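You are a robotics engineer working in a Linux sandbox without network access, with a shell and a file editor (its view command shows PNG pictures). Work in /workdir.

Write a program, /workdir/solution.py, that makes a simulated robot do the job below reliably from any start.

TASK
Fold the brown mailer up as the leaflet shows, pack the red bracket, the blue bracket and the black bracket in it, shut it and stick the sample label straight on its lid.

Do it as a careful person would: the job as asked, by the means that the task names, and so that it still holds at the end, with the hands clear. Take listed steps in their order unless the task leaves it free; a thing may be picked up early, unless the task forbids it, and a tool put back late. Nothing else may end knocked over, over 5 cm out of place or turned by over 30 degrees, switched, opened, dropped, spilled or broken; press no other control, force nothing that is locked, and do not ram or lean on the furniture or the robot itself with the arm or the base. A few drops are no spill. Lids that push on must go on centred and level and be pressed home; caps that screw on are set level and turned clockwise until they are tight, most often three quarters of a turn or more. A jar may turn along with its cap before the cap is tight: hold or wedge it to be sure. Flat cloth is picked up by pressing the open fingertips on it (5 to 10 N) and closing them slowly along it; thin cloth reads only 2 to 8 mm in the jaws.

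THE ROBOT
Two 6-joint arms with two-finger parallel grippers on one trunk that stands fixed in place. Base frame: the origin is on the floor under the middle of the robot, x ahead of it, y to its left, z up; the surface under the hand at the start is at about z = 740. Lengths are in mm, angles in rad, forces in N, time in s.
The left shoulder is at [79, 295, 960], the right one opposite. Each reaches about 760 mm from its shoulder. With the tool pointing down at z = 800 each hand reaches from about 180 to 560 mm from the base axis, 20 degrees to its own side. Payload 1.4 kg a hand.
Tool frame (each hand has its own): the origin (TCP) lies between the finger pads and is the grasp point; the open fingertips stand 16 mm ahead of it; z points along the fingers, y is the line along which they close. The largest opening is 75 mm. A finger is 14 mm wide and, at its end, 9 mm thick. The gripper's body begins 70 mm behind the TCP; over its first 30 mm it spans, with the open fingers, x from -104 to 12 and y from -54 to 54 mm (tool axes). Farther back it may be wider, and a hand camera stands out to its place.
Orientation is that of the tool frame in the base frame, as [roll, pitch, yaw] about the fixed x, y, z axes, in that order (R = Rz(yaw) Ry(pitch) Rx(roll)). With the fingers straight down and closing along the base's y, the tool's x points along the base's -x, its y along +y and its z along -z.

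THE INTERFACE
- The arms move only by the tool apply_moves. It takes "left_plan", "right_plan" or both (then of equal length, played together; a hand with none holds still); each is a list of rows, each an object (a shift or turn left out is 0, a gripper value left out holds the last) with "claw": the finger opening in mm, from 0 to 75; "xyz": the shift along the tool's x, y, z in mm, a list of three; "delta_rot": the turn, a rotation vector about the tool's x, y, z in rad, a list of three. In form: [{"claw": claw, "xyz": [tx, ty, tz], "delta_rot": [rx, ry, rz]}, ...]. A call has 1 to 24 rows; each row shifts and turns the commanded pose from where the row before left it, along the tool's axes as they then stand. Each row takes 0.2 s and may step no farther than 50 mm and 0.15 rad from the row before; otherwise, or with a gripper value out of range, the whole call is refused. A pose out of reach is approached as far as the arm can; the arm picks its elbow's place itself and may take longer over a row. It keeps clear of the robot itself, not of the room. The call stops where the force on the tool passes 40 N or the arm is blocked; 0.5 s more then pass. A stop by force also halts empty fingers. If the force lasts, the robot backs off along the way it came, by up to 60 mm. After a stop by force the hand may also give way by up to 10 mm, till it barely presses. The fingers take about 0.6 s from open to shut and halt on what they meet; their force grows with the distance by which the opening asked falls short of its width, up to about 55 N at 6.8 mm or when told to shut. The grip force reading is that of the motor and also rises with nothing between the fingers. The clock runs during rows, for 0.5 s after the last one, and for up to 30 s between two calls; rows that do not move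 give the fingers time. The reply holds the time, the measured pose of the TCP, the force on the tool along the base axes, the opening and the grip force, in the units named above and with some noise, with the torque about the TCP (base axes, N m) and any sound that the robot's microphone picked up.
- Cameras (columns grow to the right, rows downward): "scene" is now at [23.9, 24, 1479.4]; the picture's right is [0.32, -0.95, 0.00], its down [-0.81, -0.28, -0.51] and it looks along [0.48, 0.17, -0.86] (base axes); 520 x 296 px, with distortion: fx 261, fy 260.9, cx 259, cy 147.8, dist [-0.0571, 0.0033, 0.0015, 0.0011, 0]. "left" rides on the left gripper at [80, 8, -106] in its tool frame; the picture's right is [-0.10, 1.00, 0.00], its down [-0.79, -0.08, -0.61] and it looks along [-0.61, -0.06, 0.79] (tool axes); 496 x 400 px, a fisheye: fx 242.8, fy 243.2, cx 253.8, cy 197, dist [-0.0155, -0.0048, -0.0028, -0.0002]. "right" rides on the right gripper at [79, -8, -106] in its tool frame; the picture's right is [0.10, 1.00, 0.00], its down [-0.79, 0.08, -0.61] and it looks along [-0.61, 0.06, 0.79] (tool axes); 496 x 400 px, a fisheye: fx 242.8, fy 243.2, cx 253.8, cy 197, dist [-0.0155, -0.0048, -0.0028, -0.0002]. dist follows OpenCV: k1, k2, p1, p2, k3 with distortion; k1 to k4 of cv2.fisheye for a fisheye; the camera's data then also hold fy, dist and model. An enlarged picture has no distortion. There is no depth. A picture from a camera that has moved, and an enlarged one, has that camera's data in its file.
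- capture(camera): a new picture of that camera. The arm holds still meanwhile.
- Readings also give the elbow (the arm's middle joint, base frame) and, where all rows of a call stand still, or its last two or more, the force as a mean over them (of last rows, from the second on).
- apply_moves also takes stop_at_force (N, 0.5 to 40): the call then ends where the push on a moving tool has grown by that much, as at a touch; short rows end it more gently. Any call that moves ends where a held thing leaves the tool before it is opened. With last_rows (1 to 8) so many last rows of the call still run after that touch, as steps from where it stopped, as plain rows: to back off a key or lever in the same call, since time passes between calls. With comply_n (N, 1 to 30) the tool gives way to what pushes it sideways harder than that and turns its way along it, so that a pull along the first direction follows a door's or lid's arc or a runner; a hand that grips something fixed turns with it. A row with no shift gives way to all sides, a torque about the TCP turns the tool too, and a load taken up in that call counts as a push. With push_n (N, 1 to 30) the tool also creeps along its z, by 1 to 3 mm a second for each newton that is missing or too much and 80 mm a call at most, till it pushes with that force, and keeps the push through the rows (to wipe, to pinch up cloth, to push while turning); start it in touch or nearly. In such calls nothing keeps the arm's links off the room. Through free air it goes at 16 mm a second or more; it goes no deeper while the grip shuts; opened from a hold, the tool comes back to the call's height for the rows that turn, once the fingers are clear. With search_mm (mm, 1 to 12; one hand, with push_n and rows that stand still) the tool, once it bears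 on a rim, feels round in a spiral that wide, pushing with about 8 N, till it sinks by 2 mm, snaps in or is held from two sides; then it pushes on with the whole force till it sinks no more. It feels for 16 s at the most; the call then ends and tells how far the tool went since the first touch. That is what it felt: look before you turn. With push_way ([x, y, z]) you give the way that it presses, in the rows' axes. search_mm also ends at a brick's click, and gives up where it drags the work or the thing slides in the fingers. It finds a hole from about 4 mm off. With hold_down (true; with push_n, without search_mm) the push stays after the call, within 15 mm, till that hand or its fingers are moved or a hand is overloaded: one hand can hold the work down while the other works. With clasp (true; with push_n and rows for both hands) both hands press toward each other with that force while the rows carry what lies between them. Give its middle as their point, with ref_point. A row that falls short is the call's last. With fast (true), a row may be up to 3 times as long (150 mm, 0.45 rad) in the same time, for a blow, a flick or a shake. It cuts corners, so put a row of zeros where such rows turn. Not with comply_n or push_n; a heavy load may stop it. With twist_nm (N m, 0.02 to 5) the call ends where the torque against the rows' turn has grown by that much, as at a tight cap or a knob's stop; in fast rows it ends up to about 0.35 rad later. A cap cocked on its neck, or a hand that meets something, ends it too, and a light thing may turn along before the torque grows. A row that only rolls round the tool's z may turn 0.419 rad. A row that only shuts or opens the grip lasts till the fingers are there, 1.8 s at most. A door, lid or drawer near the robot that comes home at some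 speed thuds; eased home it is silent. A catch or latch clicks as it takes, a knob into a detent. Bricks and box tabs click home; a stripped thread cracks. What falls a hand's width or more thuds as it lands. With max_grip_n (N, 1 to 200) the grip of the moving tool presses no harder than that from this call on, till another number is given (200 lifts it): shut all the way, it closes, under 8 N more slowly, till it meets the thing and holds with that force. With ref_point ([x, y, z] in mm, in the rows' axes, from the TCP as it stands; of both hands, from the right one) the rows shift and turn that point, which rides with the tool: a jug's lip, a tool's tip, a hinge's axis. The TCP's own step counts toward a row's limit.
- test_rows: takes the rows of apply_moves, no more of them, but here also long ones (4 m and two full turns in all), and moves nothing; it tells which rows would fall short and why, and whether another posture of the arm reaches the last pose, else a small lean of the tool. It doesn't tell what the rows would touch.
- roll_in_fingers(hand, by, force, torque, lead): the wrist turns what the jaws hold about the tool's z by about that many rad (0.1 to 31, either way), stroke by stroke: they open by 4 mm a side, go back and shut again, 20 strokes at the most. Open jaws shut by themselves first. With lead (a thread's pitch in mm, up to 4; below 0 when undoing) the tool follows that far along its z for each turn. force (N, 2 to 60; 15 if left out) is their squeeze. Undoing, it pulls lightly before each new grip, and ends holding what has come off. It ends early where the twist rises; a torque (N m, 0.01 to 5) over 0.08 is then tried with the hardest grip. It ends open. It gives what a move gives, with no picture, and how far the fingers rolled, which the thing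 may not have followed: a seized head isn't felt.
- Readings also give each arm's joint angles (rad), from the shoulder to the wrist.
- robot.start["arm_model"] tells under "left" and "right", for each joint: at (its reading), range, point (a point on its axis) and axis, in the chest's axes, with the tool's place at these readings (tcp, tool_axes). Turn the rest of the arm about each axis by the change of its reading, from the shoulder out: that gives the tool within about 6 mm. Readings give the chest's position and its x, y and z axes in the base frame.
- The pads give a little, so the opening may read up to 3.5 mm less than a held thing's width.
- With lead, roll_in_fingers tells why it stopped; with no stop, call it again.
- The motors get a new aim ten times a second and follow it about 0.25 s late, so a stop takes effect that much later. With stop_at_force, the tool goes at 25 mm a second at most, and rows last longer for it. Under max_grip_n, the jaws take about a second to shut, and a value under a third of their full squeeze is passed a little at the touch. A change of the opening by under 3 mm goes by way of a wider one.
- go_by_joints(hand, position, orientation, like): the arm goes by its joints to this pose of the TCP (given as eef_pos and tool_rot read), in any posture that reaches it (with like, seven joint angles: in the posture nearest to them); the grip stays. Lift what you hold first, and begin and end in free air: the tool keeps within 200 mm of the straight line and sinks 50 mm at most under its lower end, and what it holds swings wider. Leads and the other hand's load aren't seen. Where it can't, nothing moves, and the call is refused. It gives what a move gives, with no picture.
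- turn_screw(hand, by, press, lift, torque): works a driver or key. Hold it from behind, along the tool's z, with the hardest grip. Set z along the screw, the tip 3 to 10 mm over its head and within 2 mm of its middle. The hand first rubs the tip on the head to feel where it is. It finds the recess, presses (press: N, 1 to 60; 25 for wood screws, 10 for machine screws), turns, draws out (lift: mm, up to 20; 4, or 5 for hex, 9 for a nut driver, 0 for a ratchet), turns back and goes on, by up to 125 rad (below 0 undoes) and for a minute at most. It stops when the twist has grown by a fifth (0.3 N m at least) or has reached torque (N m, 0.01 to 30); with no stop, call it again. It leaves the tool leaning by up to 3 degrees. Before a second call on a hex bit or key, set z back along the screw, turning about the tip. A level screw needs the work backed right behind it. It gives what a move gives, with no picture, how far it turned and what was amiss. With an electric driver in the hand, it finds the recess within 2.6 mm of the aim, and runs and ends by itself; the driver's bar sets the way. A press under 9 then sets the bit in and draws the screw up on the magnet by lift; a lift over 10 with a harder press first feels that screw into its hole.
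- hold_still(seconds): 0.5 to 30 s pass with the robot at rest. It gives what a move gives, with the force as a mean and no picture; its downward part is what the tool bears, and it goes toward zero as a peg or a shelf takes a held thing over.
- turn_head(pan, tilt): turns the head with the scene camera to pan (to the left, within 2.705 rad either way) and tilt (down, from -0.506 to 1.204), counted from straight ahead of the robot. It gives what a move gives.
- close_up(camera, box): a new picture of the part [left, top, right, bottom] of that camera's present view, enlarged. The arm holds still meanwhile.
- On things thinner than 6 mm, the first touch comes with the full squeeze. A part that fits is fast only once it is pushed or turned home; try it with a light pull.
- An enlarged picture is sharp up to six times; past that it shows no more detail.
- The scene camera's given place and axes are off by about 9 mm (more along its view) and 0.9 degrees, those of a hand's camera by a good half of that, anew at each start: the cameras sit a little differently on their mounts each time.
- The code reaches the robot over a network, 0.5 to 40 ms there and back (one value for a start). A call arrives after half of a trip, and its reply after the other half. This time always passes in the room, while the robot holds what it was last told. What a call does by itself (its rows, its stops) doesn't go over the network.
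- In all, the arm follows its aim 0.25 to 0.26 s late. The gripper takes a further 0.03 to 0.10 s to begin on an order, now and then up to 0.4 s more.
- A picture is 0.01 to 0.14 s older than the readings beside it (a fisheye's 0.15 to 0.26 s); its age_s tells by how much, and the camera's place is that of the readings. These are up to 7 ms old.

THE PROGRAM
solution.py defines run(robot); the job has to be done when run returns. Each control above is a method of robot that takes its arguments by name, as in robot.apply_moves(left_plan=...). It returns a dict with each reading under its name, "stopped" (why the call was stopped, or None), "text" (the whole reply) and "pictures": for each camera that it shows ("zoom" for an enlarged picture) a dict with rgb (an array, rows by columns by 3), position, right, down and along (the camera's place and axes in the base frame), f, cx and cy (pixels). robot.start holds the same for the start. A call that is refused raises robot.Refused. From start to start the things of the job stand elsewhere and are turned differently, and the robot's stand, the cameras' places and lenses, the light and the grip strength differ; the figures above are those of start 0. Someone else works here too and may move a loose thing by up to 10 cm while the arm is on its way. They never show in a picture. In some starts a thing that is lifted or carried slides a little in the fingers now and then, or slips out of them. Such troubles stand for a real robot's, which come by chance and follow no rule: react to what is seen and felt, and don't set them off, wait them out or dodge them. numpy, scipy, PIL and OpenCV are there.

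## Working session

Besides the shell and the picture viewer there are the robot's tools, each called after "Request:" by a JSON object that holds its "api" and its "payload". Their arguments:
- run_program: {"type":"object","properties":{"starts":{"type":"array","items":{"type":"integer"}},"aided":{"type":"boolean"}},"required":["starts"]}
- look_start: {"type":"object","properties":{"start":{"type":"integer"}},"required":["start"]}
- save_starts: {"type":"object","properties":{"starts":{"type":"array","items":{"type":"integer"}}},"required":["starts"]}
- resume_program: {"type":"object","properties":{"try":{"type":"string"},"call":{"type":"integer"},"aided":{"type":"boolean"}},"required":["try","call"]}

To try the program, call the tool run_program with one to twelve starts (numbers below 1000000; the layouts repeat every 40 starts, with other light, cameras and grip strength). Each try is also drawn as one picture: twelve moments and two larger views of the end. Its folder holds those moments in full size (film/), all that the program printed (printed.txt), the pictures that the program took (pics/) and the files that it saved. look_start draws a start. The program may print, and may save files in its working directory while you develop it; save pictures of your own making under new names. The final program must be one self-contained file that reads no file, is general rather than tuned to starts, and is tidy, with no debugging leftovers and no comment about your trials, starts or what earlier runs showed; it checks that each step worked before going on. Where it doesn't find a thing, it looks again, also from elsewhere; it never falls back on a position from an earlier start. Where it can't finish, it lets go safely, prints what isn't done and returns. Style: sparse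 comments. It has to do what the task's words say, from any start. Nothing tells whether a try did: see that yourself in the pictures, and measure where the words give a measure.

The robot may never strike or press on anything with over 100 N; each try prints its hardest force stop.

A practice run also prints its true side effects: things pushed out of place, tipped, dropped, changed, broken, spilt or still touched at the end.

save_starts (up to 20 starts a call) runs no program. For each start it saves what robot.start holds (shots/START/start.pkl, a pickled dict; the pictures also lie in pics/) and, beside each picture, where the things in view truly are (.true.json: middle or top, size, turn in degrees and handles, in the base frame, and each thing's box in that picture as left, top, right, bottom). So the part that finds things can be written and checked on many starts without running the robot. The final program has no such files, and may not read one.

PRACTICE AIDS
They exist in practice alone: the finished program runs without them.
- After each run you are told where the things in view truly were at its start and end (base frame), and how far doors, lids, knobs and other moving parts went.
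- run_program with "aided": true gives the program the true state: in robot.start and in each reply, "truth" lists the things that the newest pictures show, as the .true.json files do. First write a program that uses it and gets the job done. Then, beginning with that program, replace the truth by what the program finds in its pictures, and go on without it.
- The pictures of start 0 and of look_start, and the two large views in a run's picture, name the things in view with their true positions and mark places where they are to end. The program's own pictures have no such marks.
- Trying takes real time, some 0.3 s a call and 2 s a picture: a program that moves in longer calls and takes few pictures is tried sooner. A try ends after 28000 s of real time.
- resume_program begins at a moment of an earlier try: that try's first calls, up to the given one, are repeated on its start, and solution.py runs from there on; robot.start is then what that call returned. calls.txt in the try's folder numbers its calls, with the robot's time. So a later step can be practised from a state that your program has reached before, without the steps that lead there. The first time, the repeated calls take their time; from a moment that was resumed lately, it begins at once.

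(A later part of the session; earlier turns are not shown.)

```bash
cd /workdir; wc -l src/*.py; cat src/n_job.py
```

```text
   303 src/a_base.py
   163 src/b_rig.py
   109 src/c_box.py
   147 src/d_see.py
   119 src/e_cal.py
   417 src/f_plan.py
   521 src/g_ways.py
   159 src/h_find.py
   227 src/i_fit.py
   111 src/m_watch.py
   897 src/n_job.py
  3173 total


# ---------------------------------------------------------------- what each stretch of work needs

SLOTS = (-42, 0, 42)

# Where the mailer suits the arms best, if the bench has room for it there.
WALL_PLACE, SIDE_PLACE = flat(450, 190, rad(-128)), flat(430, 115, rad(-90))
LID_PLACE, SHUT_PLACE = flat(400, -20, rad(-95)), flat(400, 0, rad(-110))


class Work(dict):
    """For each hand that may lead: the mailer's shapes and the motions that want room."""

    def __init__(self, usual, **leads):
        super().__init__(leads)
        self.usual = usual


def locked(box, side):
    return box.bent({side + " outer": 90, side + " top": 80, side + " inner": 100, **dict.fromkeys(EARS[side], 90)})


def wall_pin(box, hand):
    return pinning(box, hand, list(product((40, 60, 80, 100, 120), (0, 25))), 62, [{"front": 90}, {"front": 147}], 1.0)


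def side_pin(box, hand):
    """Holds the mailer down on one side. A grip on the finished wall is twisted so that it bears the far side down."""
    if box.angles[hand + " inner"] > 85:
        ways, s = clamping(box, hand), SIDES[hand]
        twist = box.pose @ hinge(vec(s * 90, 0, 0), Y, -s * rad(3)) @ inv(box.pose)
        ways.add(twist @ ways.steps[1][0], ways.grip, push=-13 * Z)
        return ways
    return pinning(box, hand, list(product((30, 45, 58, 70), (-20, -5, 10))), 36, [dict.fromkeys(EARS[other(hand)], 86)], 0.3)


def front_work(box):
    box = box.bent({"front": max(box.angles["front"], 52)})
    return Work(WALL_PLACE, left=([box], [wall_pin(box, "right"), sweeping(box, "left")]))


def back_work(box):
    box = box.bent({"front": 84})
    return Work(WALL_PLACE, right=([box, pitched(box, 90, 15), pitched(box, 148, 0)],
                                   [levering(box, "right"), heeling(box, "right"), crushing(box, "left")]))


def side_work(box, sides):
    work = Work(SIDE_PLACE)
    for side in sides:
        ears = [name for name in EARS[side] if box.angles[name] < 65]
        tucked = box.bent(dict.fromkeys(ears, 86))
        pin, roll = side_pin(box, other(side)), rolling(tucked, side)
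        work[side] = [box], [roll, lifting(tucked, side), curling(tucked, side), pin,
                             *[tucking(box.bent(dict.fromkeys(ears[:k], 86)), side, ear) for k, ear in enumerate(ears)],
                             copy(roll).helped(pin, slice(5, None, 4))]
    return work


def packing_work(box):
    ways = [moving("right", "", slots(box, x)[0], False, slots(box, x), box.raised(), twists=[0]) for x in SLOTS[::2]]
    return Work(LID_PLACE, right=([box], ways))


def flap_work(box):
    work = Work(LID_PLACE)
    for holder in [hand for hand in HANDS if box.angles[hand + " wing"] < 20] or HANDS:
        first, second = other(holder) + " wing", holder + " wing"
        pinched = box.bent({first: 172})
        tucked = pinched.bent({"tuck": 53})
        needs = [(second, holding(box, holder)), (first, bending(box, other(holder), first)),
                 (None, folding(box.bent({first: 35}), other(holder))), ("tuck", bending(pinched, holder, "tuck")),
                 (second, bending(tucked, holder, second)), (None, folding(tucked.bent({second: 35}), holder))]
        work[holder] = [box], [ways for name, ways in needs if box.angles.get(name, 0) < 20]
    return work


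def shutting_work(box):
    if box.angles["tuck"] < 30:
        box = box.bent({"lid": 22, "tuck": 53, "left wing": 103, "right wing": 103})
    stops = {hand: backing(box, other(hand)) for hand in HANDS}
    return Work(SHUT_PLACE, **{hand: ([box], [stop, shutting(box, hand).helped(stop, slice(1, None, 3))])
                               for hand, stop in stops.items()})


def closed(box):
    return box.bent({"back": 84, "lid": 97, "tuck": 88, "left wing": 90, "right wing": 90})


# ---------------------------------------------------------------- the job

class Job(Watch):
    def __init__(self, robot):
        super().__init__(robot)
        self.packed, self.shunned, self.pressed, self.labelled = {}, [], False, False
        self.tabs, self.shuttings, self.laid = dict.fromkeys(SIDES, 0), 0, None

    @property
    def troubles(self):
        return Failed, self.rig.robot.Refused

    # ------------------------------------------------------------ moving about

    def travel(self, hand, pose, claw, but=(), high=False):
        rig, arm = self.rig, self.rig[hand]
        if arm.astray:
            rig.jump(hand, arm.pose)
        poses, room = route(arm, self.bench, pose, claw, self.box.cloud(), posture(rig[other(hand)]), but, high)
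        if room < -16:
            raise Cramped("the %s hand has no free way" % hand)
        rig.go(hand, list(zip(poses, [arm.claw] * min(2, len(poses) - 1) + [claw] * len(poses))), 45, 0.14)
        rig.settle(hand)

    def park(self, *hands):
        for hand in hands[:-1]:
            with suppress(Cramped):
                self.park(hand)
        for hand in hands[::-1]:
            arm = self.rig[hand]
            if gap(arm.aim, home_pose(arm))[0] > 5:
                self.travel(hand, home_pose(arm), arm.claw)

    def choose(self, choices, mate=None, near=None):
        for ways in choices:
            ways.choose(self.rig, self.bench, posture(self.rig[other(ways.hand)]) if mate is None else mate, near)
        return max(choices, key=lambda ways: ways.score)

    def postures(self, ways):
        return postures(self.rig[ways.hand], ways.choose(self.rig, self.bench).legs)

    @contextmanager
    def as_if(self, held):
        """For the time that a hand holds the mailer in another shape than it rests in."""
        box, self.box = self.box, held
        try:
            yield box
        finally:
            self.box = box

    def approach(self, make, mate=None, look=None):
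        """Goes to the start of the best of the ways that make() offers, and plans anew on what it sees from there."""
        ways = self.choose(make(), mate)
        for _ in range(4):
            if ways.room < -7:
                raise Cramped("the %s hand has no room" % ways.hand)
            hand, (start, claw, _) = ways.hand, ways.legs[0]
            self.travel(hand, start, claw, ways.but)
            (look or self.observe)(hand)
            ways = self.choose(make(), mate, start)
            if ways.hand != hand:
                self.park(hand)
            elif ways.room >= -7 and max(np.divide(gap(self.rig[hand].aim, ways.legs[0][0]), (22, 0.3))) < 1:
                self.rig.go(hand, ways.legs[0], 12, 0.1, 0)
                return ways
        raise Failed("the work won't lie still")

    def enter(self, hand, leg):
        self.rig.go(hand, leg, 8)
        self.rig.settle(hand)

    def take(self, hand, leg, what, claw=0):
        self.enter(hand, leg)
        self.rig.go(hand, leg)
        self.rig.grip(hand, claw)
        if self.rig[hand].width < claw + 1:
            raise Failed("the fingers missed the " + what)

    def drop(self, hand, claw, distance):
        self.rig.grip(hand, claw)
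        self.rig.go(hand, backed(self.rig[hand].aim, distance), 12, rest=0)

    def pin(self, make, mate):
        ways = self.approach(lambda: [make()], mate)
        (pose, claw, _), (held, grip, push) = ways.legs[1], ways.legs[-1]
        self.enter(ways.hand, backed(pose, 12))
        self.rig.go(ways.hand, pose, 4, rest=0)
        if grip < claw:
            self.rig.grip(ways.hand, grip)
        self.rig.press(ways.hand, (held, grip, 1.25 * push))
        return ways.legs

    def unpin(self, hand, legs):
        self.rig.go(hand, legs[1][0], 15, rest=0)
        self.rig.grip(hand, legs[1][1], 0)
        self.rig.go(hand, legs[0][0], 15, rest=0)

    def back_off(self, hand, claw):
        rig, arm = self.rig, self.rig[hand]
        arm.contact = TIP
        if gap(arm.aim, home_pose(arm))[0] > 5:
            if arm.astray:
                rig.jump(hand, arm.pose)
            rig.go(hand, arm.pose, 15, rest=0)
            rig.grip(hand, max(arm.claw or arm.width + 12, claw))
            for _ in range(2):
                rig.go(hand, backed(arm.aim, 25), 12, rest=0)

    def withdraw(self):
        """Lets go of everything and takes both hands away; wide open, if the mailer comes along."""
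        for claw in (24, 75):
            for hand in HANDS:
                with suppress(*self.troubles):
                    self.back_off(hand, claw)
            with suppress(Lost):
                self.observe()
                break
        for hand, arm in self.rig.arms.items():
            try:
                self.park(hand)
            except self.troubles:
                with suppress(*self.troubles):
                    self.rig.jump(hand, home_pose(arm))

    def seek(self, what, spot):
        """Spots a thing with the hands out of the way; failing that, from the hands over the bench."""
        self.park(*HANDS)
        if spot():
            return
        for y, hand in product((300, 120), HANDS[::-1]):
            with suppress(Cramped):
                self.travel(hand, frame(attitude(180, 0, 22), (410, self.rig[hand].side * y, 1000)), 75)
            seen = spot(wide=hand)
            self.park(hand)
            if seen:
                return
        raise Failed("the %s isn't to be seen" % what)

    def watching(self, what, spot):
        """A look at a thing from a hand near it. Once it has been sought, it may be hidden by the hand."""
        sought = []

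        def look(hand):
            if not spot(hand, "scene", wide=None) and not sought:
                sought.append(hand)
                self.seek(what, spot)
        return look

    # ------------------------------------------------------------ getting ready

    def survey(self, hand, count=9):
        """Sights of the flat blank from a hand's camera in many postures. Also notes where it sees its fingertips."""
        rig, eye, sights, lights = self.rig, self.rig.eyes[hand], [], []
        for pose in survey_poses(rig[hand], eye, self.bench, self.box.pose, count):
            try:
                self.travel(hand, pose, 75)
            except Failed:
                continue
            rig.wait(0.6)
            view = rig.look(hand)
            sight = sight_blank(view, self.box.pose)
            if sight:
                sights.append(dict(sight, pic=view.raw, camera=hand, q=rig[hand].q.copy()))
            lights.append(view.light)
        self.park(hand)
        if lights:
            light = np.percentile(lights, 70, axis=0).astype(np.float32)
            eye.tips = [find_tip(eye.pic, light, project(eye.pic, eye.nominal, tip)) for tip in TIPS]
        return sights

    def get_ready(self):
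        """Finds everything, and learns how the arms and cameras truly sit by looking at the flat blank."""
        rig = self.rig
        rig.call("turn_head", pan=0.1, tilt=1.035)
        for hand in HANDS:
            rig.jump(hand, home_pose(rig[hand]))
        view = rig.look("scene")
        rig.eyes["scene"].pic = {k: v for k, v in view.raw.items() if k != "rgb"}
        self.bench, placings, hands = find_bench(view), [], list(HANDS)
        self.spot_label()
        for _ in range(5):
            self.box = Box(find_blank(rig.look("scene"))[0])
            before = sight_from_head(rig, self.box.pose)
            sights = self.survey(hands[0])
            after = sight_from_head(rig, self.box.pose)
            if before and after and len(sights) > 4 and gap(before[0]["cam"], after[0]["cam"])[0] < 12:
                if placings and distances(self.box.pose, placings[-1][0]) < 12:
                    placings[-1][1].extend(sights)
                else:
                    placings.append((self.box.pose, before + sights))
                hands.pop(0)
            if not hands:
                break
        else:
            raise Failed("the flat mailer isn't to be seen well")
        self.box = Box(adjust(rig, placings)[0][-1])
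        self.bench = find_bench(rig.look("scene"))
        self.seek("label", self.spot_label)
        for colour in BRACKETS:
            self.seek(colour + " bracket", partial(self.spot, colour))

    # ------------------------------------------------------------ making room

    def rate(self, bench, works, places, floor):
        room = np.full(len(places), 99.0)
        for work in works:
            k = np.flatnonzero(room > floor)
            if len(k):
                rooms = [rate_places(self.rig, bench, places[k], *needs, floor) for needs in work.values()]
                room[k] = np.minimum(room[k], np.max(rooms, 0))
        return room - self.dislike(places)

    def dislike(self, places):
        """A mark against places near those where the work has proved cramped."""
        return sum(12 * np.exp(-(distances(places, pose) / 40) ** 2) for pose in self.shunned)

    def search(self, bench, works, floor, effort=8):
        """The best place that the mailer can be slid to for these stretches of work, and the room there."""
        def worth(room):
            return np.minimum(room, 13) + np.minimum(room - 4, 0)

        def oddness(places):
            return np.hypot(distances(places, works[0].usual), 60) / 18

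        here = self.box.pose
        best = (self.rate(bench, works, here[None], floor)[0], here)
        top = worth(best[0]) - oddness(here) if best[0] > floor else -99
        cost = 4 + oddness(PLACES) + distances(PLACES, here) / 400
        for chunk in np.split(np.argsort(cost), 30 * 2 ** np.arange(7))[:effort]:
            least = top + cost[chunk[0]]
            if least >= 13:
                break
            room = self.rate(bench, works, PLACES[chunk], max(floor, least, min(least / 2 + 2, 4)))
            for k in np.argsort(cost[chunk] - worth(room))[:4]:
                if room[k] > floor and worth(room[k]) - cost[chunk[k]] > top:
                    missed = self.rate(bench, works, PLACES[chunk[k]] @ MISSES, -12).min()
                    left = min(room[k], max(missed + 6, room[k] - 10)) + min(slide(bench, self.box, PLACES[chunk[k]])[1], 0)
                    if worth(left) - cost[chunk[k]] > top:
                        top, best = worth(left) - cost[chunk[k]], (left, PLACES[chunk[k]])
        return best

    def find_place(self, works, wishes=()):
        """Where to do the work; if it can be, a place that also suits the work to come. Clears brackets off it."""
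        room, place = self.search(self.bench, [*works, *wishes], 4, 5) if wishes else (0, None)
        if room < 7:
            room, place = self.search(self.bench, works, -8)
        if room < 6 and self.brackets:
            bare = self.bench.without(*self.brackets)
            more, there = self.search(bare, works, room + 3)
            if more > room + 3:
                place, path = there, slide(bare, self.box, there)[0] @ inv(self.box.pose)
< truncated lines 355-599 >
...ast and sum(upper) < 85:
                self.lift(side)
        for wall in ("front", "back") * (not self.locked):
            if self.box.angles[wall] < 85 and self.choose([nudging(self.box, side, wall)]).room > -3:
                self.nudge_wall(side, wall)
        self.roll(side)
        self.unpin(other(side), pinned)

    # ------------------------------------------------------------ the brackets

    def carry(self, colour, ends):
        """Moves a bracket to one of the poses that ends() gives."""
        def make():
            return [moving(hand, colour, self.brackets[colour], self.lies[colour], ends(), self.box.raised(), **manner)
                    for hand in HANDS for manner in MANNERS]

        rig, ways = self.rig, self.approach(make, look=self.watching(colour + " bracket", partial(self.spot, colour)))
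        hand, legs, shift, before = ways.hand, ways.legs, np.eye(4), self.box.pose
        self.take(hand, legs[1], colour + " bracket")
        try:
            rig.go(hand, legs[2][0], 12)
            self.travel(hand, legs[3][0], 0, ways.but)
            if rig[hand].width > 1 and self.in_box(ways.ends[ways.way]):
                self.observe(hand)
                shift = self.box.pose @ inv(before)
                self.travel(hand, shift @ legs[3][0], 0, ways.but)
            if rig[hand].width < 1:
                raise Failed("the %s bracket has slipped out of the fingers" % colour)
        except Failed:
            if rig[hand].width > 1:
                self.travel(hand, legs[2][0], 0, ways.but)
                rig.go(hand, legs[1][0], 8)
            raise
        rig.go(hand, shift @ legs[4][0], 8)
        rig.grip(hand, max(legs[4][1], rig[hand].width + 12))
        rig.go(hand, shift @ legs[5][0], 12, rest=0)
        self.place_bracket(colour, shift @ ways.ends[ways.way], self.lies[colour])
        self.park(hand)
        self.observe()
        self.spot(colour, "scene")

    def shelve(self, colour):
        """Sets a bracket aside to the right, within easy reach."""
        spots = np.array([flat(x, y, rad(yaw)) for x in range(260, 521, 20) for y in range(-420, -59, 20) for yaw in (-90, -50)])
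        corners = spread(spots, cuboid((-12, 12), (-33, 33), [30]))
        free = np.min([self.bench.distance(corners, but=[colour]), corners[..., 0].min(1) - self.bench.front + 20,
                       np.linalg.norm(spots[:, None, :3, 3] - self.box.cloud()[::5], axis=-1).min(1) - 40], 0)
        worth = np.minimum(free, 45) - spots[:, 1, 3] / 8 - np.abs(spots[:, 0, 3] - 380) / 12 - 99 * (free < 22)
        spots = spots[np.argsort(-worth)[:6]]
        self.carry(colour, lambda: np.r_[spots, spots @ flat(0, 0, np.pi, 0)])

    def pack(self):
        for colour in list(self.brackets):
            self.spot(colour, "scene")
        colour = min(self.brackets, key=lambda c: (not self.in_box(self.brackets[c]), self.brackets[c][0, 3]))
        again = self.in_box(self.brackets[colour])
        if not self.packed and not again:
            self.make_room(packing_work(self.box), [flap_work(self.box)])
        x = max(SLOTS, key=lambda x: min([34] + [abs(x - taken) for taken in self.packed.values()]))
        try:
            self.carry(colour, lambda: slots(self.box, x))
        except Cramped:
            self.withdraw()
            if not again:
                return self.shelve(colour)
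        corners = at(inv(self.box.pose) @ self.brackets[colour], np.vstack(BRACKET[self.lies[colour]]))
        clear = corners[:, 1].min() > -47 and np.abs(corners[:, 0]).max() < 70
        if self.in_box(self.brackets[colour]) and (clear or again):
            self.packed[colour] = corners[:, 0].mean()
            del self.brackets[colour]

    # ------------------------------------------------------------ the lid

    def bend(self, hand, name):
        legs = self.approach(lambda: [bending(self.box, hand, name)]).legs
        self.take(hand, legs[1], name)
        self.rig.go(hand, legs[2:6 if name == "tuck" else 5], 5, 0.08, 3)
        if name == "tuck":
            self.rig.wait(4)
        self.rig.go(hand, legs[6 if name == "tuck" else 5:-2], 5, 0.08, 0)
        self.drop(hand, 30, 50)
        self.expect({name: 53 if name == "tuck" else 35})
        self.observe(hand)

    def fold_wing(self, hand, pinching):
        """Ends with the wing pinched against the lid. The other hand, if it holds on, takes up the push."""
        rig, name, holder = self.rig, hand + " wing", other(hand)
        if self.box.angles[name] < 20:
            self.bend(hand, name)
        legs = self.approach(lambda: [folding(self.box, hand)]).legs
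        hold, claw, share = rig[holder].aim, rig[holder].claw, rig[holder].claw == 0
        self.enter(hand, legs[1])
        pinching.append(hand)
        rig.move(5, 0.1, 1, **{hand: legs[2:-1], holder: [(hold, claw, -leg[2] * share) for leg in legs[2:-1]]})
        rig.move(3, 0.1, 2, **{hand: legs[-1], holder: hold})
        rig.wait(6)
        self.expect({name: 170 if rig[hand].width < 12 else 100}, 8)

    def let_go(self, hand):
        arm = self.rig[hand]
        self.expect({hand + " wing": 103})
        self.rig.go(hand, (shifted(arm.aim, self.box.frame("lid")[:3, 2] * 27), 75), 5, rest=0)
        self.rig.go(hand, backed(arm.aim, 70), 10, rest=0)

    def tip_lid(self, hand):
        rig, legs = self.rig, self.choose([tipping(self.box, hand, self.rig[hand].aim[None])]).legs
        poses = np.array([leg[0] for leg in legs[:4]])
        count = int(np.cumprod(leeway(rig[hand], self.bench, poses, 6) > 0).sum())
        if count > 2:
            rig.go(hand, legs[1:count], 5, rest=2)
            rig.wait(4)
            rig.go(hand, legs[4 if count == 4 else 1][0], 5, rest=0)
            self.expect({"lid": 25 if count == 4 else 15})

    def tow(self, hand):
        """The hand that pinches the lid slides the mailer to where it can be shut."""
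        self.observe()
        arm, grip = self.rig[hand], Ways(hand)
        for distance in (0, 70):
            grip.add(backed(arm.aim[None], distance), 75)
        work = shutting_work(self.box.bent({hand + " wing": 103}))
        for _, needs in work.values():
            needs.insert(0, grip)
        path = slide(self.bench, self.box, self.find_place([work], [self.label_work()]))[0]
        poses = path @ inv(self.box.pose) @ arm.aim
        free = leeway(arm, self.bench, poses, 6, posture(self.rig[other(hand)]))
        count = int(np.cumprod(free > min(free[0], 4) - 4).sum())
        self.rig.go(hand, list(poses[:count]), 10, 0.06)
        self.box = self.box.moved(path[count - 1])

    def fold_flaps(self):
        holder = self.make_room(flap_work(self.box))
        worker, pinching, holds = other(holder), [], self.box.angles[holder + " wing"] < 20
        if holds:
            legs = self.approach(lambda: [holding(self.box, holder)], self.postures(folding(self.box, worker))).legs
            self.take(holder, legs[1], "lid")
        try:
            self.fold_wing(worker, pinching)
            if holds:
                self.drop(holder, 30, 70)
            if self.box.angles["tuck"] < 40:
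                self.bend(holder, "tuck")
            self.fold_wing(holder, pinching)
            self.let_go(pinching.pop(0))
            self.park(worker)
            if self.box.angles["lid"] < 12:
                self.tip_lid(holder)
            self.tow(holder)
        finally:
            for hand in pinching:
                self.let_go(hand)

    def shutting_hand(self):
        """The mailer is moved only if it must be, for its tipped lid leaves few grips."""
        work = shutting_work(self.box)
        rooms = {hand: needs[-1].choose(self.rig, self.bench).room for hand, (_, needs) in work.items()}
        hand = max(rooms, key=rooms.get)
        if rooms[hand] - self.dislike(self.box.pose) > -4:
            return hand
        try:
            return self.make_room(work)
        except Cramped:
            self.withdraw()
            return hand

    def shut(self):
        rig, hand = self.rig, self.shutting_hand()
        stop, deeper = other(hand), min(4 * self.shuttings, 12)
        mate = self.postures(shutting(self.box, hand).helped(backing(self.box, stop)))
        ways = self.approach(lambda: [backing(self.box, stop)], mate)
        pose, claw, ahead = *ways.legs[1][:2], -self.box.pose[:3, 1]
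        self.enter(stop, shifted(pose, Z * 5 - ahead * 5))
        pose = shifted(pose, ahead * 7)
        rig.go(stop, [shifted(pose, Z * 4), pose], 4)
        rig.press(stop, (pose, claw, -15 * Z))
        self.box = self.box.moved(shifted(self.box.pose, ahead * 5))
        legs = self.approach(lambda: [shutting(self.box, hand, ways.lines[ways.way], deeper)]).legs
        self.enter(hand, legs[1])
        self.shuttings += 1
        self.expect({"lid": 170 - self.box.angles["back"], "tuck": 90}, 40)
        rig.go(hand, legs[2:5], 5, rest=2)
        rig.go(hand, legs[5:8], 3, rest=2)
        rig.go(hand, legs[8:10], 3, rest=3)
        rig.go(hand, [legs[9][0], legs[10]], 6, rest=0)
        clear = shifted(pose, Z * 5 - ahead * 15)
        rig.go(stop, [pose, clear, backed(clear, 40)], 8, rest=0)
        self.observe(hand)

    def press_lid(self):
        rig, ways = self.rig, self.approach(lambda: [pressing(self.box, hand) for hand in HANDS])
        self.enter(ways.hand, ways.legs[1])
        rig.go(ways.hand, ways.legs[2:4], 4, rest=2)
        rig.wait(6)
        rig.go(ways.hand, ways.legs[4:], 8, rest=0)
        self.expect({"lid": 181 - self.box.angles["back"]}, 10)
        self.pressed = True

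    # ------------------------------------------------------------ the label

    def label_work(self):
        box, work = closed(self.box), Work(SHUT_PLACE)
        for hand, (k, place) in product(HANDS, enumerate(label_places(box))):
            ways = labelling(box, hand, self.label, place)
            picks = [(poses, claw, NOTHING, *more) for poses, claw, _, *more in ways.steps[:4]]
            good = ways.rooms(self.rig[hand], self.bench, None, picks) > 2
            if good.any():
                ways.steps = [(poses[good], *more) for poses, *more in ways.steps[4:]]
                work["%s %d" % (hand, k)] = [box], [ways]
        return work or shutting_work(self.box)

    def lay_label(self):
        """The label clings to the lower finger, so the other hand holds its far end down while that finger draws out."""
        def make():
            return [labelling(self.box, hand, self.label, place) for hand in HANDS for place in label_places(self.box)]

        rig, ways = self.rig, self.approach(make, look=self.watching("label", self.spot_label))
        hand, helper, legs = ways.hand, other(ways.hand), ways.legs
        self.enter(hand, legs[1])
        rig.go(hand, legs[1])
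        rig.grip(hand, 0, 2)
        rig.go(hand, legs[2:4], 5)
        self.travel(hand, legs[4][0], 0, ways.but, True)
        if self.sight_label("scene", self.label[:3, 3]) is not None:
            raise Failed("the label has stayed on its feeder")
        self.laid = inv(self.box.pose) @ ways.place
        rig.go(hand, legs[5], 5, rest=2)
        fingers, mate = at(rig[hand].pose, hand_points(14)), postures(rig[hand], legs[5:])
        dab = self.approach(lambda: [dabbing(helper, ways.place, [FAR_END], fingers)], mate, lambda _: None).legs
        rig.go(helper, [dab[1], (dab[1][0], 0, -6 * Z)], 5, rest=2)
        rig.go(hand, legs[6], 3, rest=2)
        rig.go(hand, legs[7:9], 4, rest=2)
        rig.go(hand, legs[9], 12, rest=0)
        rig.go(helper, [dab[1][0], dab[0], shifted(dab[0][0], Z * 20)], rest=0)
        self.park(hand, helper)

    def smooth_label(self):
        rig, place = self.rig, self.box.pose @ self.laid
        spots = [(0, 6), (0, -12), (0, -30), (-20, -30), (20, -30), (20, 28), (-20, 28)]
        ways = self.approach(lambda: [dabbing(hand, place, spots) for hand in HANDS], look=lambda _: None)
        for above, (pose, _, _) in zip(ways.legs[::2], ways.legs[1::2]):
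            rig.go(ways.hand, [above, pose, (pose, 0, -5 * Z)], 8, rest=2)
            rig.go(ways.hand, [pose, above], 8, rest=0)
        self.park(ways.hand)
        self.observe()
        if self.label_on_lid() is None:
            raise Failed("the label isn't to be seen on the lid")
        self.labelled = True

    # ------------------------------------------------------------ the whole

    def pending(self):
        """The next thing to do, in words, and the step that does it."""
        angles = self.box.angles
        if not self.locked and max(angles[name] for names in EARS.values() for name in names) < 40:
            if angles["front"] < 42:
                return "raise the front wall", self.lift_front
            if angles["front"] < 79:
                return "set the front wall upright", self.set_front
            if angles["back"] < 79:
                return "set the back wall upright", self.set_back
        if len(self.locked) < 2:
            return "close the sides", self.close_side
        if self.brackets:
            return "pack the brackets", self.pack
        if angles["back"] + angles["lid"] < 155:
            if angles["lid"] < 45 and (min(angles["left wing"], angles["right wing"]) < 84 or angles["tuck"] < 35):
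                return "fold the wings and the tuck", self.fold_flaps
            return "shut the lid", self.shut
        if not self.pressed or angles["back"] + angles["lid"] < 176:
            return "press the lid home", self.press_lid
        if self.laid is None:
            return "lay the label on the lid", self.lay_label
        if not self.labelled:
            return "press the label on", self.smooth_label
        return None, None

    def undone(self):
        stages = {"fold the mailer up": len(self.locked) == 2, "pack the brackets": len(self.packed) == len(BRACKETS),
                  "shut the lid": self.pressed, "stick the label on": self.labelled}
        return [what for what, done in stages.items() if not done]

    def work(self):
        tries = {}
        while True:
            what, step = self.pending()
            tries[what] = tries.get(what, 0) + 1
            if what is None:
                return
            if tries[what] > 12:
                raise Failed("couldn't " + what)
            try:
                step()
                self.park(*HANDS)
            except self.troubles as trouble:
                print("While trying to %s: %s" % (what, trouble))
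                if isinstance(trouble, Cramped):
                    self.shunned.append(self.box.pose)
                self.doubt = dict.fromkeys(self.box.angles, 25)
                self.withdraw()
            self.observe()


def run(robot):
    job = Job(robot)
    try:
        job.get_ready()
        job.observe()
        job.work()
    except job.troubles as trouble:
        print("Giving up: %s. Not done: %s." % (trouble, ", ".join(job.undone())))
        if job.box:
            job.withdraw()
```

```bash
cd /workdir; sed -n 350,602p src/n_job.py
```

```text
        """Slides the mailer to where the work has room. Tells which hand is to lead."""
        place = self.find_place([work], wishes)
        aim, enough = place, min(self.rate(self.bench, [work], place[None], -12)[0], 11) - 3
        for count in range(6):
            off = distances(place, self.box.pose)
            if off < 9 or off < 25 and self.rate(self.bench, [work], self.box.pose[None], -12)[0] > enough:
                break
            if count > 1 and off < 25:
                aim = blend(place, place @ inv(self.box.pose) @ aim, 0.7)
            self.haul(aim)
        places = np.array([place, self.box.pose])
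        return max(work, key=lambda lead: np.clip(rate_places(self.rig, self.bench, places, *work[lead], -12), -15, 8).sum())

    def hauling(self, place):
        """Grips on a wall; the farther they can take the mailer on its way, the better."""
        box, path, choices = self.box, slide(self.bench, self.box, place)[0], []
        if box.angles["front"] < 14:
            raise Failed("the front wall lies too low for a grip")
        grip = clamping if box.angles["lid"] > 12 else carrying if box.angles["front"] > 72 else scooping
        for hand in HANDS:
            ways = grip(box, hand)
            ways.paths = (path @ inv(box.pose))[:, None] @ ways.steps[-1][0]
            free = [leeway(self.rig[hand], self.bench, np.r_[poses, backed(poses, 45)], 26).reshape(2, -1).min(0)
                    for poses in ways.paths]
            ways.places, ways.progress = path, np.cumprod(np.array(free) > 2, 0).sum(0)
            ways.cost = ways.cost + 60 * (1 - ways.progress / len(path)) + 8 * (ways.progress < len(path))
            choices.append(ways)
        return choices

    def haul(self, place):
        rig, ways = self.rig, self.approach(lambda: self.hauling(place))
        hand, legs, count = ways.hand, ways.legs, max(ways.progress[ways.way], 1)
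        scooped = len(legs) > 2
        if scooped:
            self.enter(hand, legs[1])
            rig.go(hand, legs[2:4], 4)
            rig.go(hand, legs[4], 4, rest=2)
            rig.grip(hand, 0, 0)
            rig.go(hand, legs[5:], 4, 0.08)
            if rig[hand].width < 1:
                raise Failed("the fingers missed the front wall")
        else:
            self.take(hand, legs[1], "wall", ways.grip)
        rig.go(hand, list(ways.paths[:count, ways.way]), 12, 0.08)
        shift = ways.places[count - 1] @ inv(self.box.pose)
        self.box = self.box.moved(ways.places[count - 1])
        if scooped:
            rig.wait(4)
            poses = shift @ np.array([leg[0] for leg in legs[6:4:-1]])
            free = leeway(rig[hand], self.bench, np.r_[poses, backed(poses, 45)], 30).reshape(2, -1).min(0)
            rig.go(hand, [rig[hand].aim, *poses[np.cumprod(free > 2) > 0]], 5, 0.08, 0)
            self.expect({"front": max(52, self.box.angles["front"])})
        self.drop(hand, legs[0][1], 45)
        self.park(hand)
        self.observe()

    # ------------------------------------------------------------ the front and back walls

    def pry_front(self):
        rig, ways = self.rig, self.approach(lambda: [prying(self.box, hand) for hand in HANDS])
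        hand, k, rest = ways.hand, ways.way, self.box.angles["front"]
        arm, press, span = rig[hand], -20 * Z, 12 + WALL * np.cos(rad(rest))
        claw = min(75, span + 8)
        first = ways.pose(-2, claw)[k]
        self.enter(hand, (shifted(first, Z * (10 + WALL * np.sin(rad(rest)))), claw))
        rig.go(hand, [first, (first, claw, press)], 4)
        claw = span - 5
        rig.grip(hand, claw)
        arm.contact = ways.heel[k]
        for angle in range(6, int(ways.roll[k]) + 1, 4):
            if arm.squeeze < 7.5:
                claw -= 3.3
                if claw < 42:
                    break
                rig.grip(hand, claw)
            rig.go(hand, (ways.pose(angle, arm.width + 4)[k], claw, press))
        rig.wait(6)
        rig.go(hand, (arm.aim, claw, press / 2), rest=0)
        rig.go(hand, (ways.pose(angle, 75)[k], 75, press / 2), 3)
        arm.contact = TIP
        rig.go(hand, [arm.aim, shifted(arm.aim, Z * 20), shifted(ways.pose(angle / 2, 75)[k], Z * 60)], 12, 0.1, 0)
        self.expect({"front": max(rest, 0.55 * angle + rest / 2)})

    def lift_front(self):
        if self.box.angles["front"] > 17 and self.choose([scooping(self.box, hand) for hand in HANDS]).room > 2:
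            self.haul(self.find_place([front_work(self.box)], [back_work(self.box)]))
        else:
            self.pry_front()

    def set_front(self):
        rig, hand = self.rig, self.make_room(front_work(self.box))
        pinned = self.pin(lambda: wall_pin(self.box, other(hand)), self.postures(sweeping(self.box, hand)))
        legs = self.approach(lambda: [sweeping(self.box, hand)]).legs
        self.enter(hand, legs[1])
        rig.go(hand, legs[2:-1] + [(legs[-1][0], 0, legs[-2][2])])
        rig.press(hand, legs[-1])
        rig.wait(8)
        rig.go(hand, [leg[0] for leg in legs[:2:-1] + legs[1::-1]], 8, 0.1, 0)
        self.expect({"front": 85})
        self.unpin(other(hand), pinned)

    def take_ear(self, hand):
        """Grips a back ear; while it lies flat, the other hand tilts the blank for that. Gives the legs to come."""
        holder, box = other(hand), self.box
        if box.angles["back"] < 30:
            legs = self.approach(lambda: [heeling(self.box, hand)], self.postures(levering(box, hand))[:2]).legs
            self.take(holder, legs[1], "front wall")
            self.rig.go(holder, legs[2], 10, 0.06)
            with self.as_if(heeled(self.box, hand)) as box:
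                legs = self.approach(lambda: [levering(box, hand)], look=lambda _: None).legs
                self.take(hand, legs[1], "back ear")
                self.drop(holder, 30, 55)
                self.park(holder)
        else:
            legs = self.approach(lambda: [levering(self.box, hand)]).legs
            self.take(hand, legs[1], "back ear")
        return legs[2:-1]

    def set_back(self):
        rig, hand = self.rig, self.make_room(back_work(self.box))
        helper, legs = other(hand), self.take_ear(hand)
        raising, holding, relaxing = legs[:-7], legs[-7:-3], legs[-3:]
        self.expect({"back": 85, hand + " back ear": -5})
        rig.go(hand, raising, 8, 0.06)
        try:
            with self.as_if(pitched(self.box, *RAISE[-1][:2])) as box:
                mate = np.r_[posture(rig[hand]), postures(rig[hand], holding)]
                legs = self.approach(lambda: [crushing(box, helper)], mate, lambda _: None).legs
                self.enter(helper, legs[1])
                rig.move(6, 0.06, **{hand: holding[:3], helper: legs[2:4] + [(legs[4][0], 0, legs[3][2])]})
                rig.press(helper, legs[4])
                rig.wait(8)
                rig.move(6, 0.06, **{hand: holding[3], helper: legs[5]})
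                rig.go(helper, legs[6], 12, rest=0)
                self.park(helper)
        finally:
            if not rig[helper].push.any():
                rig.go(hand, relaxing, 8, 0.06)
        self.drop(hand, 24, 50)

    # ------------------------------------------------------------ the sides

    def tuck_ear(self, side, name):
        legs = self.approach(lambda: [tucking(self.box, side, name)]).legs
        self.enter(side, legs[1])
        self.rig.go(side, legs[2:])
        self.rig.wait(6)
        self.rig.go(side, [leg[0] for leg in legs[-2:-5:-1]] + [backed(legs[-4][0], 60)], 8, 0.1, 0)
        self.expect({name: 82})
        self.observe(side)

    def curl(self, side, effort):
        rig, legs = self.rig, self.approach(lambda: [curling(self.box, side, effort)]).legs
        pin = rig[other(side)]
        braced = [(pin.aim, pin.claw, pin.push - leg[2] * (0.6, 0.6, 0)) for leg in legs]
        rig.go(side, legs[1:3], 5, rest=2)
        rig.move(5, 0.07, 1, **{side: legs[3:-3], pin.hand: braced[3:-3]})
        rig.wait(5)
        rig.move(10, 0.07, 0, **{side: legs[-3:], pin.hand: braced[-3:]})
        self.expect({side + " outer": 3, side + " top": 45, side + " inner": 14})
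        self.observe(side)

    def lift(self, side):
        legs = self.approach(lambda: [lifting(self.box, side)]).legs
        self.take(side, legs[1], "inner wall")
        self.rig.go(side, legs[2:-2], 5)
        self.rig.wait(6)
        self.rig.go(side, legs[-2], 8, rest=0)
        self.drop(side, 40, 45)
        self.expect({side + " outer": 40, side + " top": 26, side + " inner": 6})
        self.observe(side)

    def nudge_wall(self, side, wall):
        legs = self.approach(lambda: [nudging(self.box, side, wall)], look=lambda _: None).legs
        self.enter(side, legs[1])
        self.rig.go(side, legs[2], 4, rest=4)
        self.rig.go(side, legs[1::-1], 8, rest=0)
        self.expect({wall: 86}, 6)

    def roll(self, side):
        rig, legs = self.rig, self.approach(lambda: [rolling(self.box, side)]).legs
        self.enter(side, legs[1])
        self.expect({side + " outer": 90, side + " top": 78, side + " inner": 100}, 40)
        for leg in legs[2:len(ROLL)] + legs[len(ROLL):-len(LEAVE)] * 3:
            if self.home(side) or not rig.strive(side, leg, 5):
                break
        rig.go(side, legs[-len(LEAVE):], 8, rest=0)
        self.observe(side)

    def seat(self, side):
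        legs = self.approach(lambda: [seating(self.box, side)]).legs
        self.rig.go(side, legs[1:3], 4, rest=5)
        self.rig.go(side, legs[3:], 8, rest=0)

    def home(self, side):
        """Whether both tabs of the side in hand have been heard to click into their slots."""
        self.tabs[side] += self.rig.clicks
        self.rig.clicks = 0
        return self.tabs[side] >= 2

    def rolled(self, side):
        return self.box.angles[side + " outer"] > 80 and self.box.angles[side + " inner"] > 85

    def close_side(self):
        sides = [side for side in ("right", "left") if side not in self.locked]
        sides = [side for side in sides if max(self.box.angles[name] for name in EARS[side]) > 50] or sides
        side = next((side for side in sides if self.rolled(side)), None)
        try:
            if side is None:
                side = self.make_room(side_work(self.box, sides),
                                      [side_work(self.box, [side]) for side in sides] if len(sides) > 1 else ())
                self.fold_side(side)
            for _ in range(2):
                if self.rolled(side) and not self.home(side):
                    self.seat(side)
        finally:
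            if side and self.home(side):
                self.locked.append(side)
                self.box = locked(self.box, side)

    def fold_side(self, side):
        pin = partial(side_pin, hand=other(side))
        pinned = self.pin(lambda: pin(self.box), self.postures(rolling(self.box, side).helped(pin(self.box))))
        for name in EARS[side] * 2:
            if self.box.angles[name] < 65:
                self.tuck_ear(side, name)
        if min(self.box.angles[name] for name in EARS[side]) < 55:
            raise Failed("an ear doesn't stay in")
        for effort in (1, 1.25, 1.5, None):
            if sum(self.box.angles[name] for name in flap(side)) > 40:
                break
            if not effort:
                raise Failed("a side flap stays flat")
            self.curl(side, effort)
        for least in (22, 33):
            outer, *upper = (self.box.angles[name] for name in flap(side))
            if outer < least and sum(upper) < 85:
                self.lift(side)
        for wall in ("front", "back") * (not self.locked):
            if self.box.angles[wall] < 85 and self.choose([nudging(self.box, side, wall)]).room > -3:
                self.nudge_wall(side, wall)
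        self.roll(side)
        self.unpin(other(side), pinned)

    # ------------------------------------------------------------ the brackets

    def carry(self, colour, ends):
        """Moves a bracket to one of the poses that ends() gives."""
        def make():
            return [moving(hand, colour, self.brackets[colour], self.lies[colour], ends(), self.box.raised(), **manner)
                    for hand in HANDS for manner in MANNERS]

        rig, ways = self.rig, self.approach(make, look=self.watching(colour + " bracket", partial(self.spot, colour)))
```

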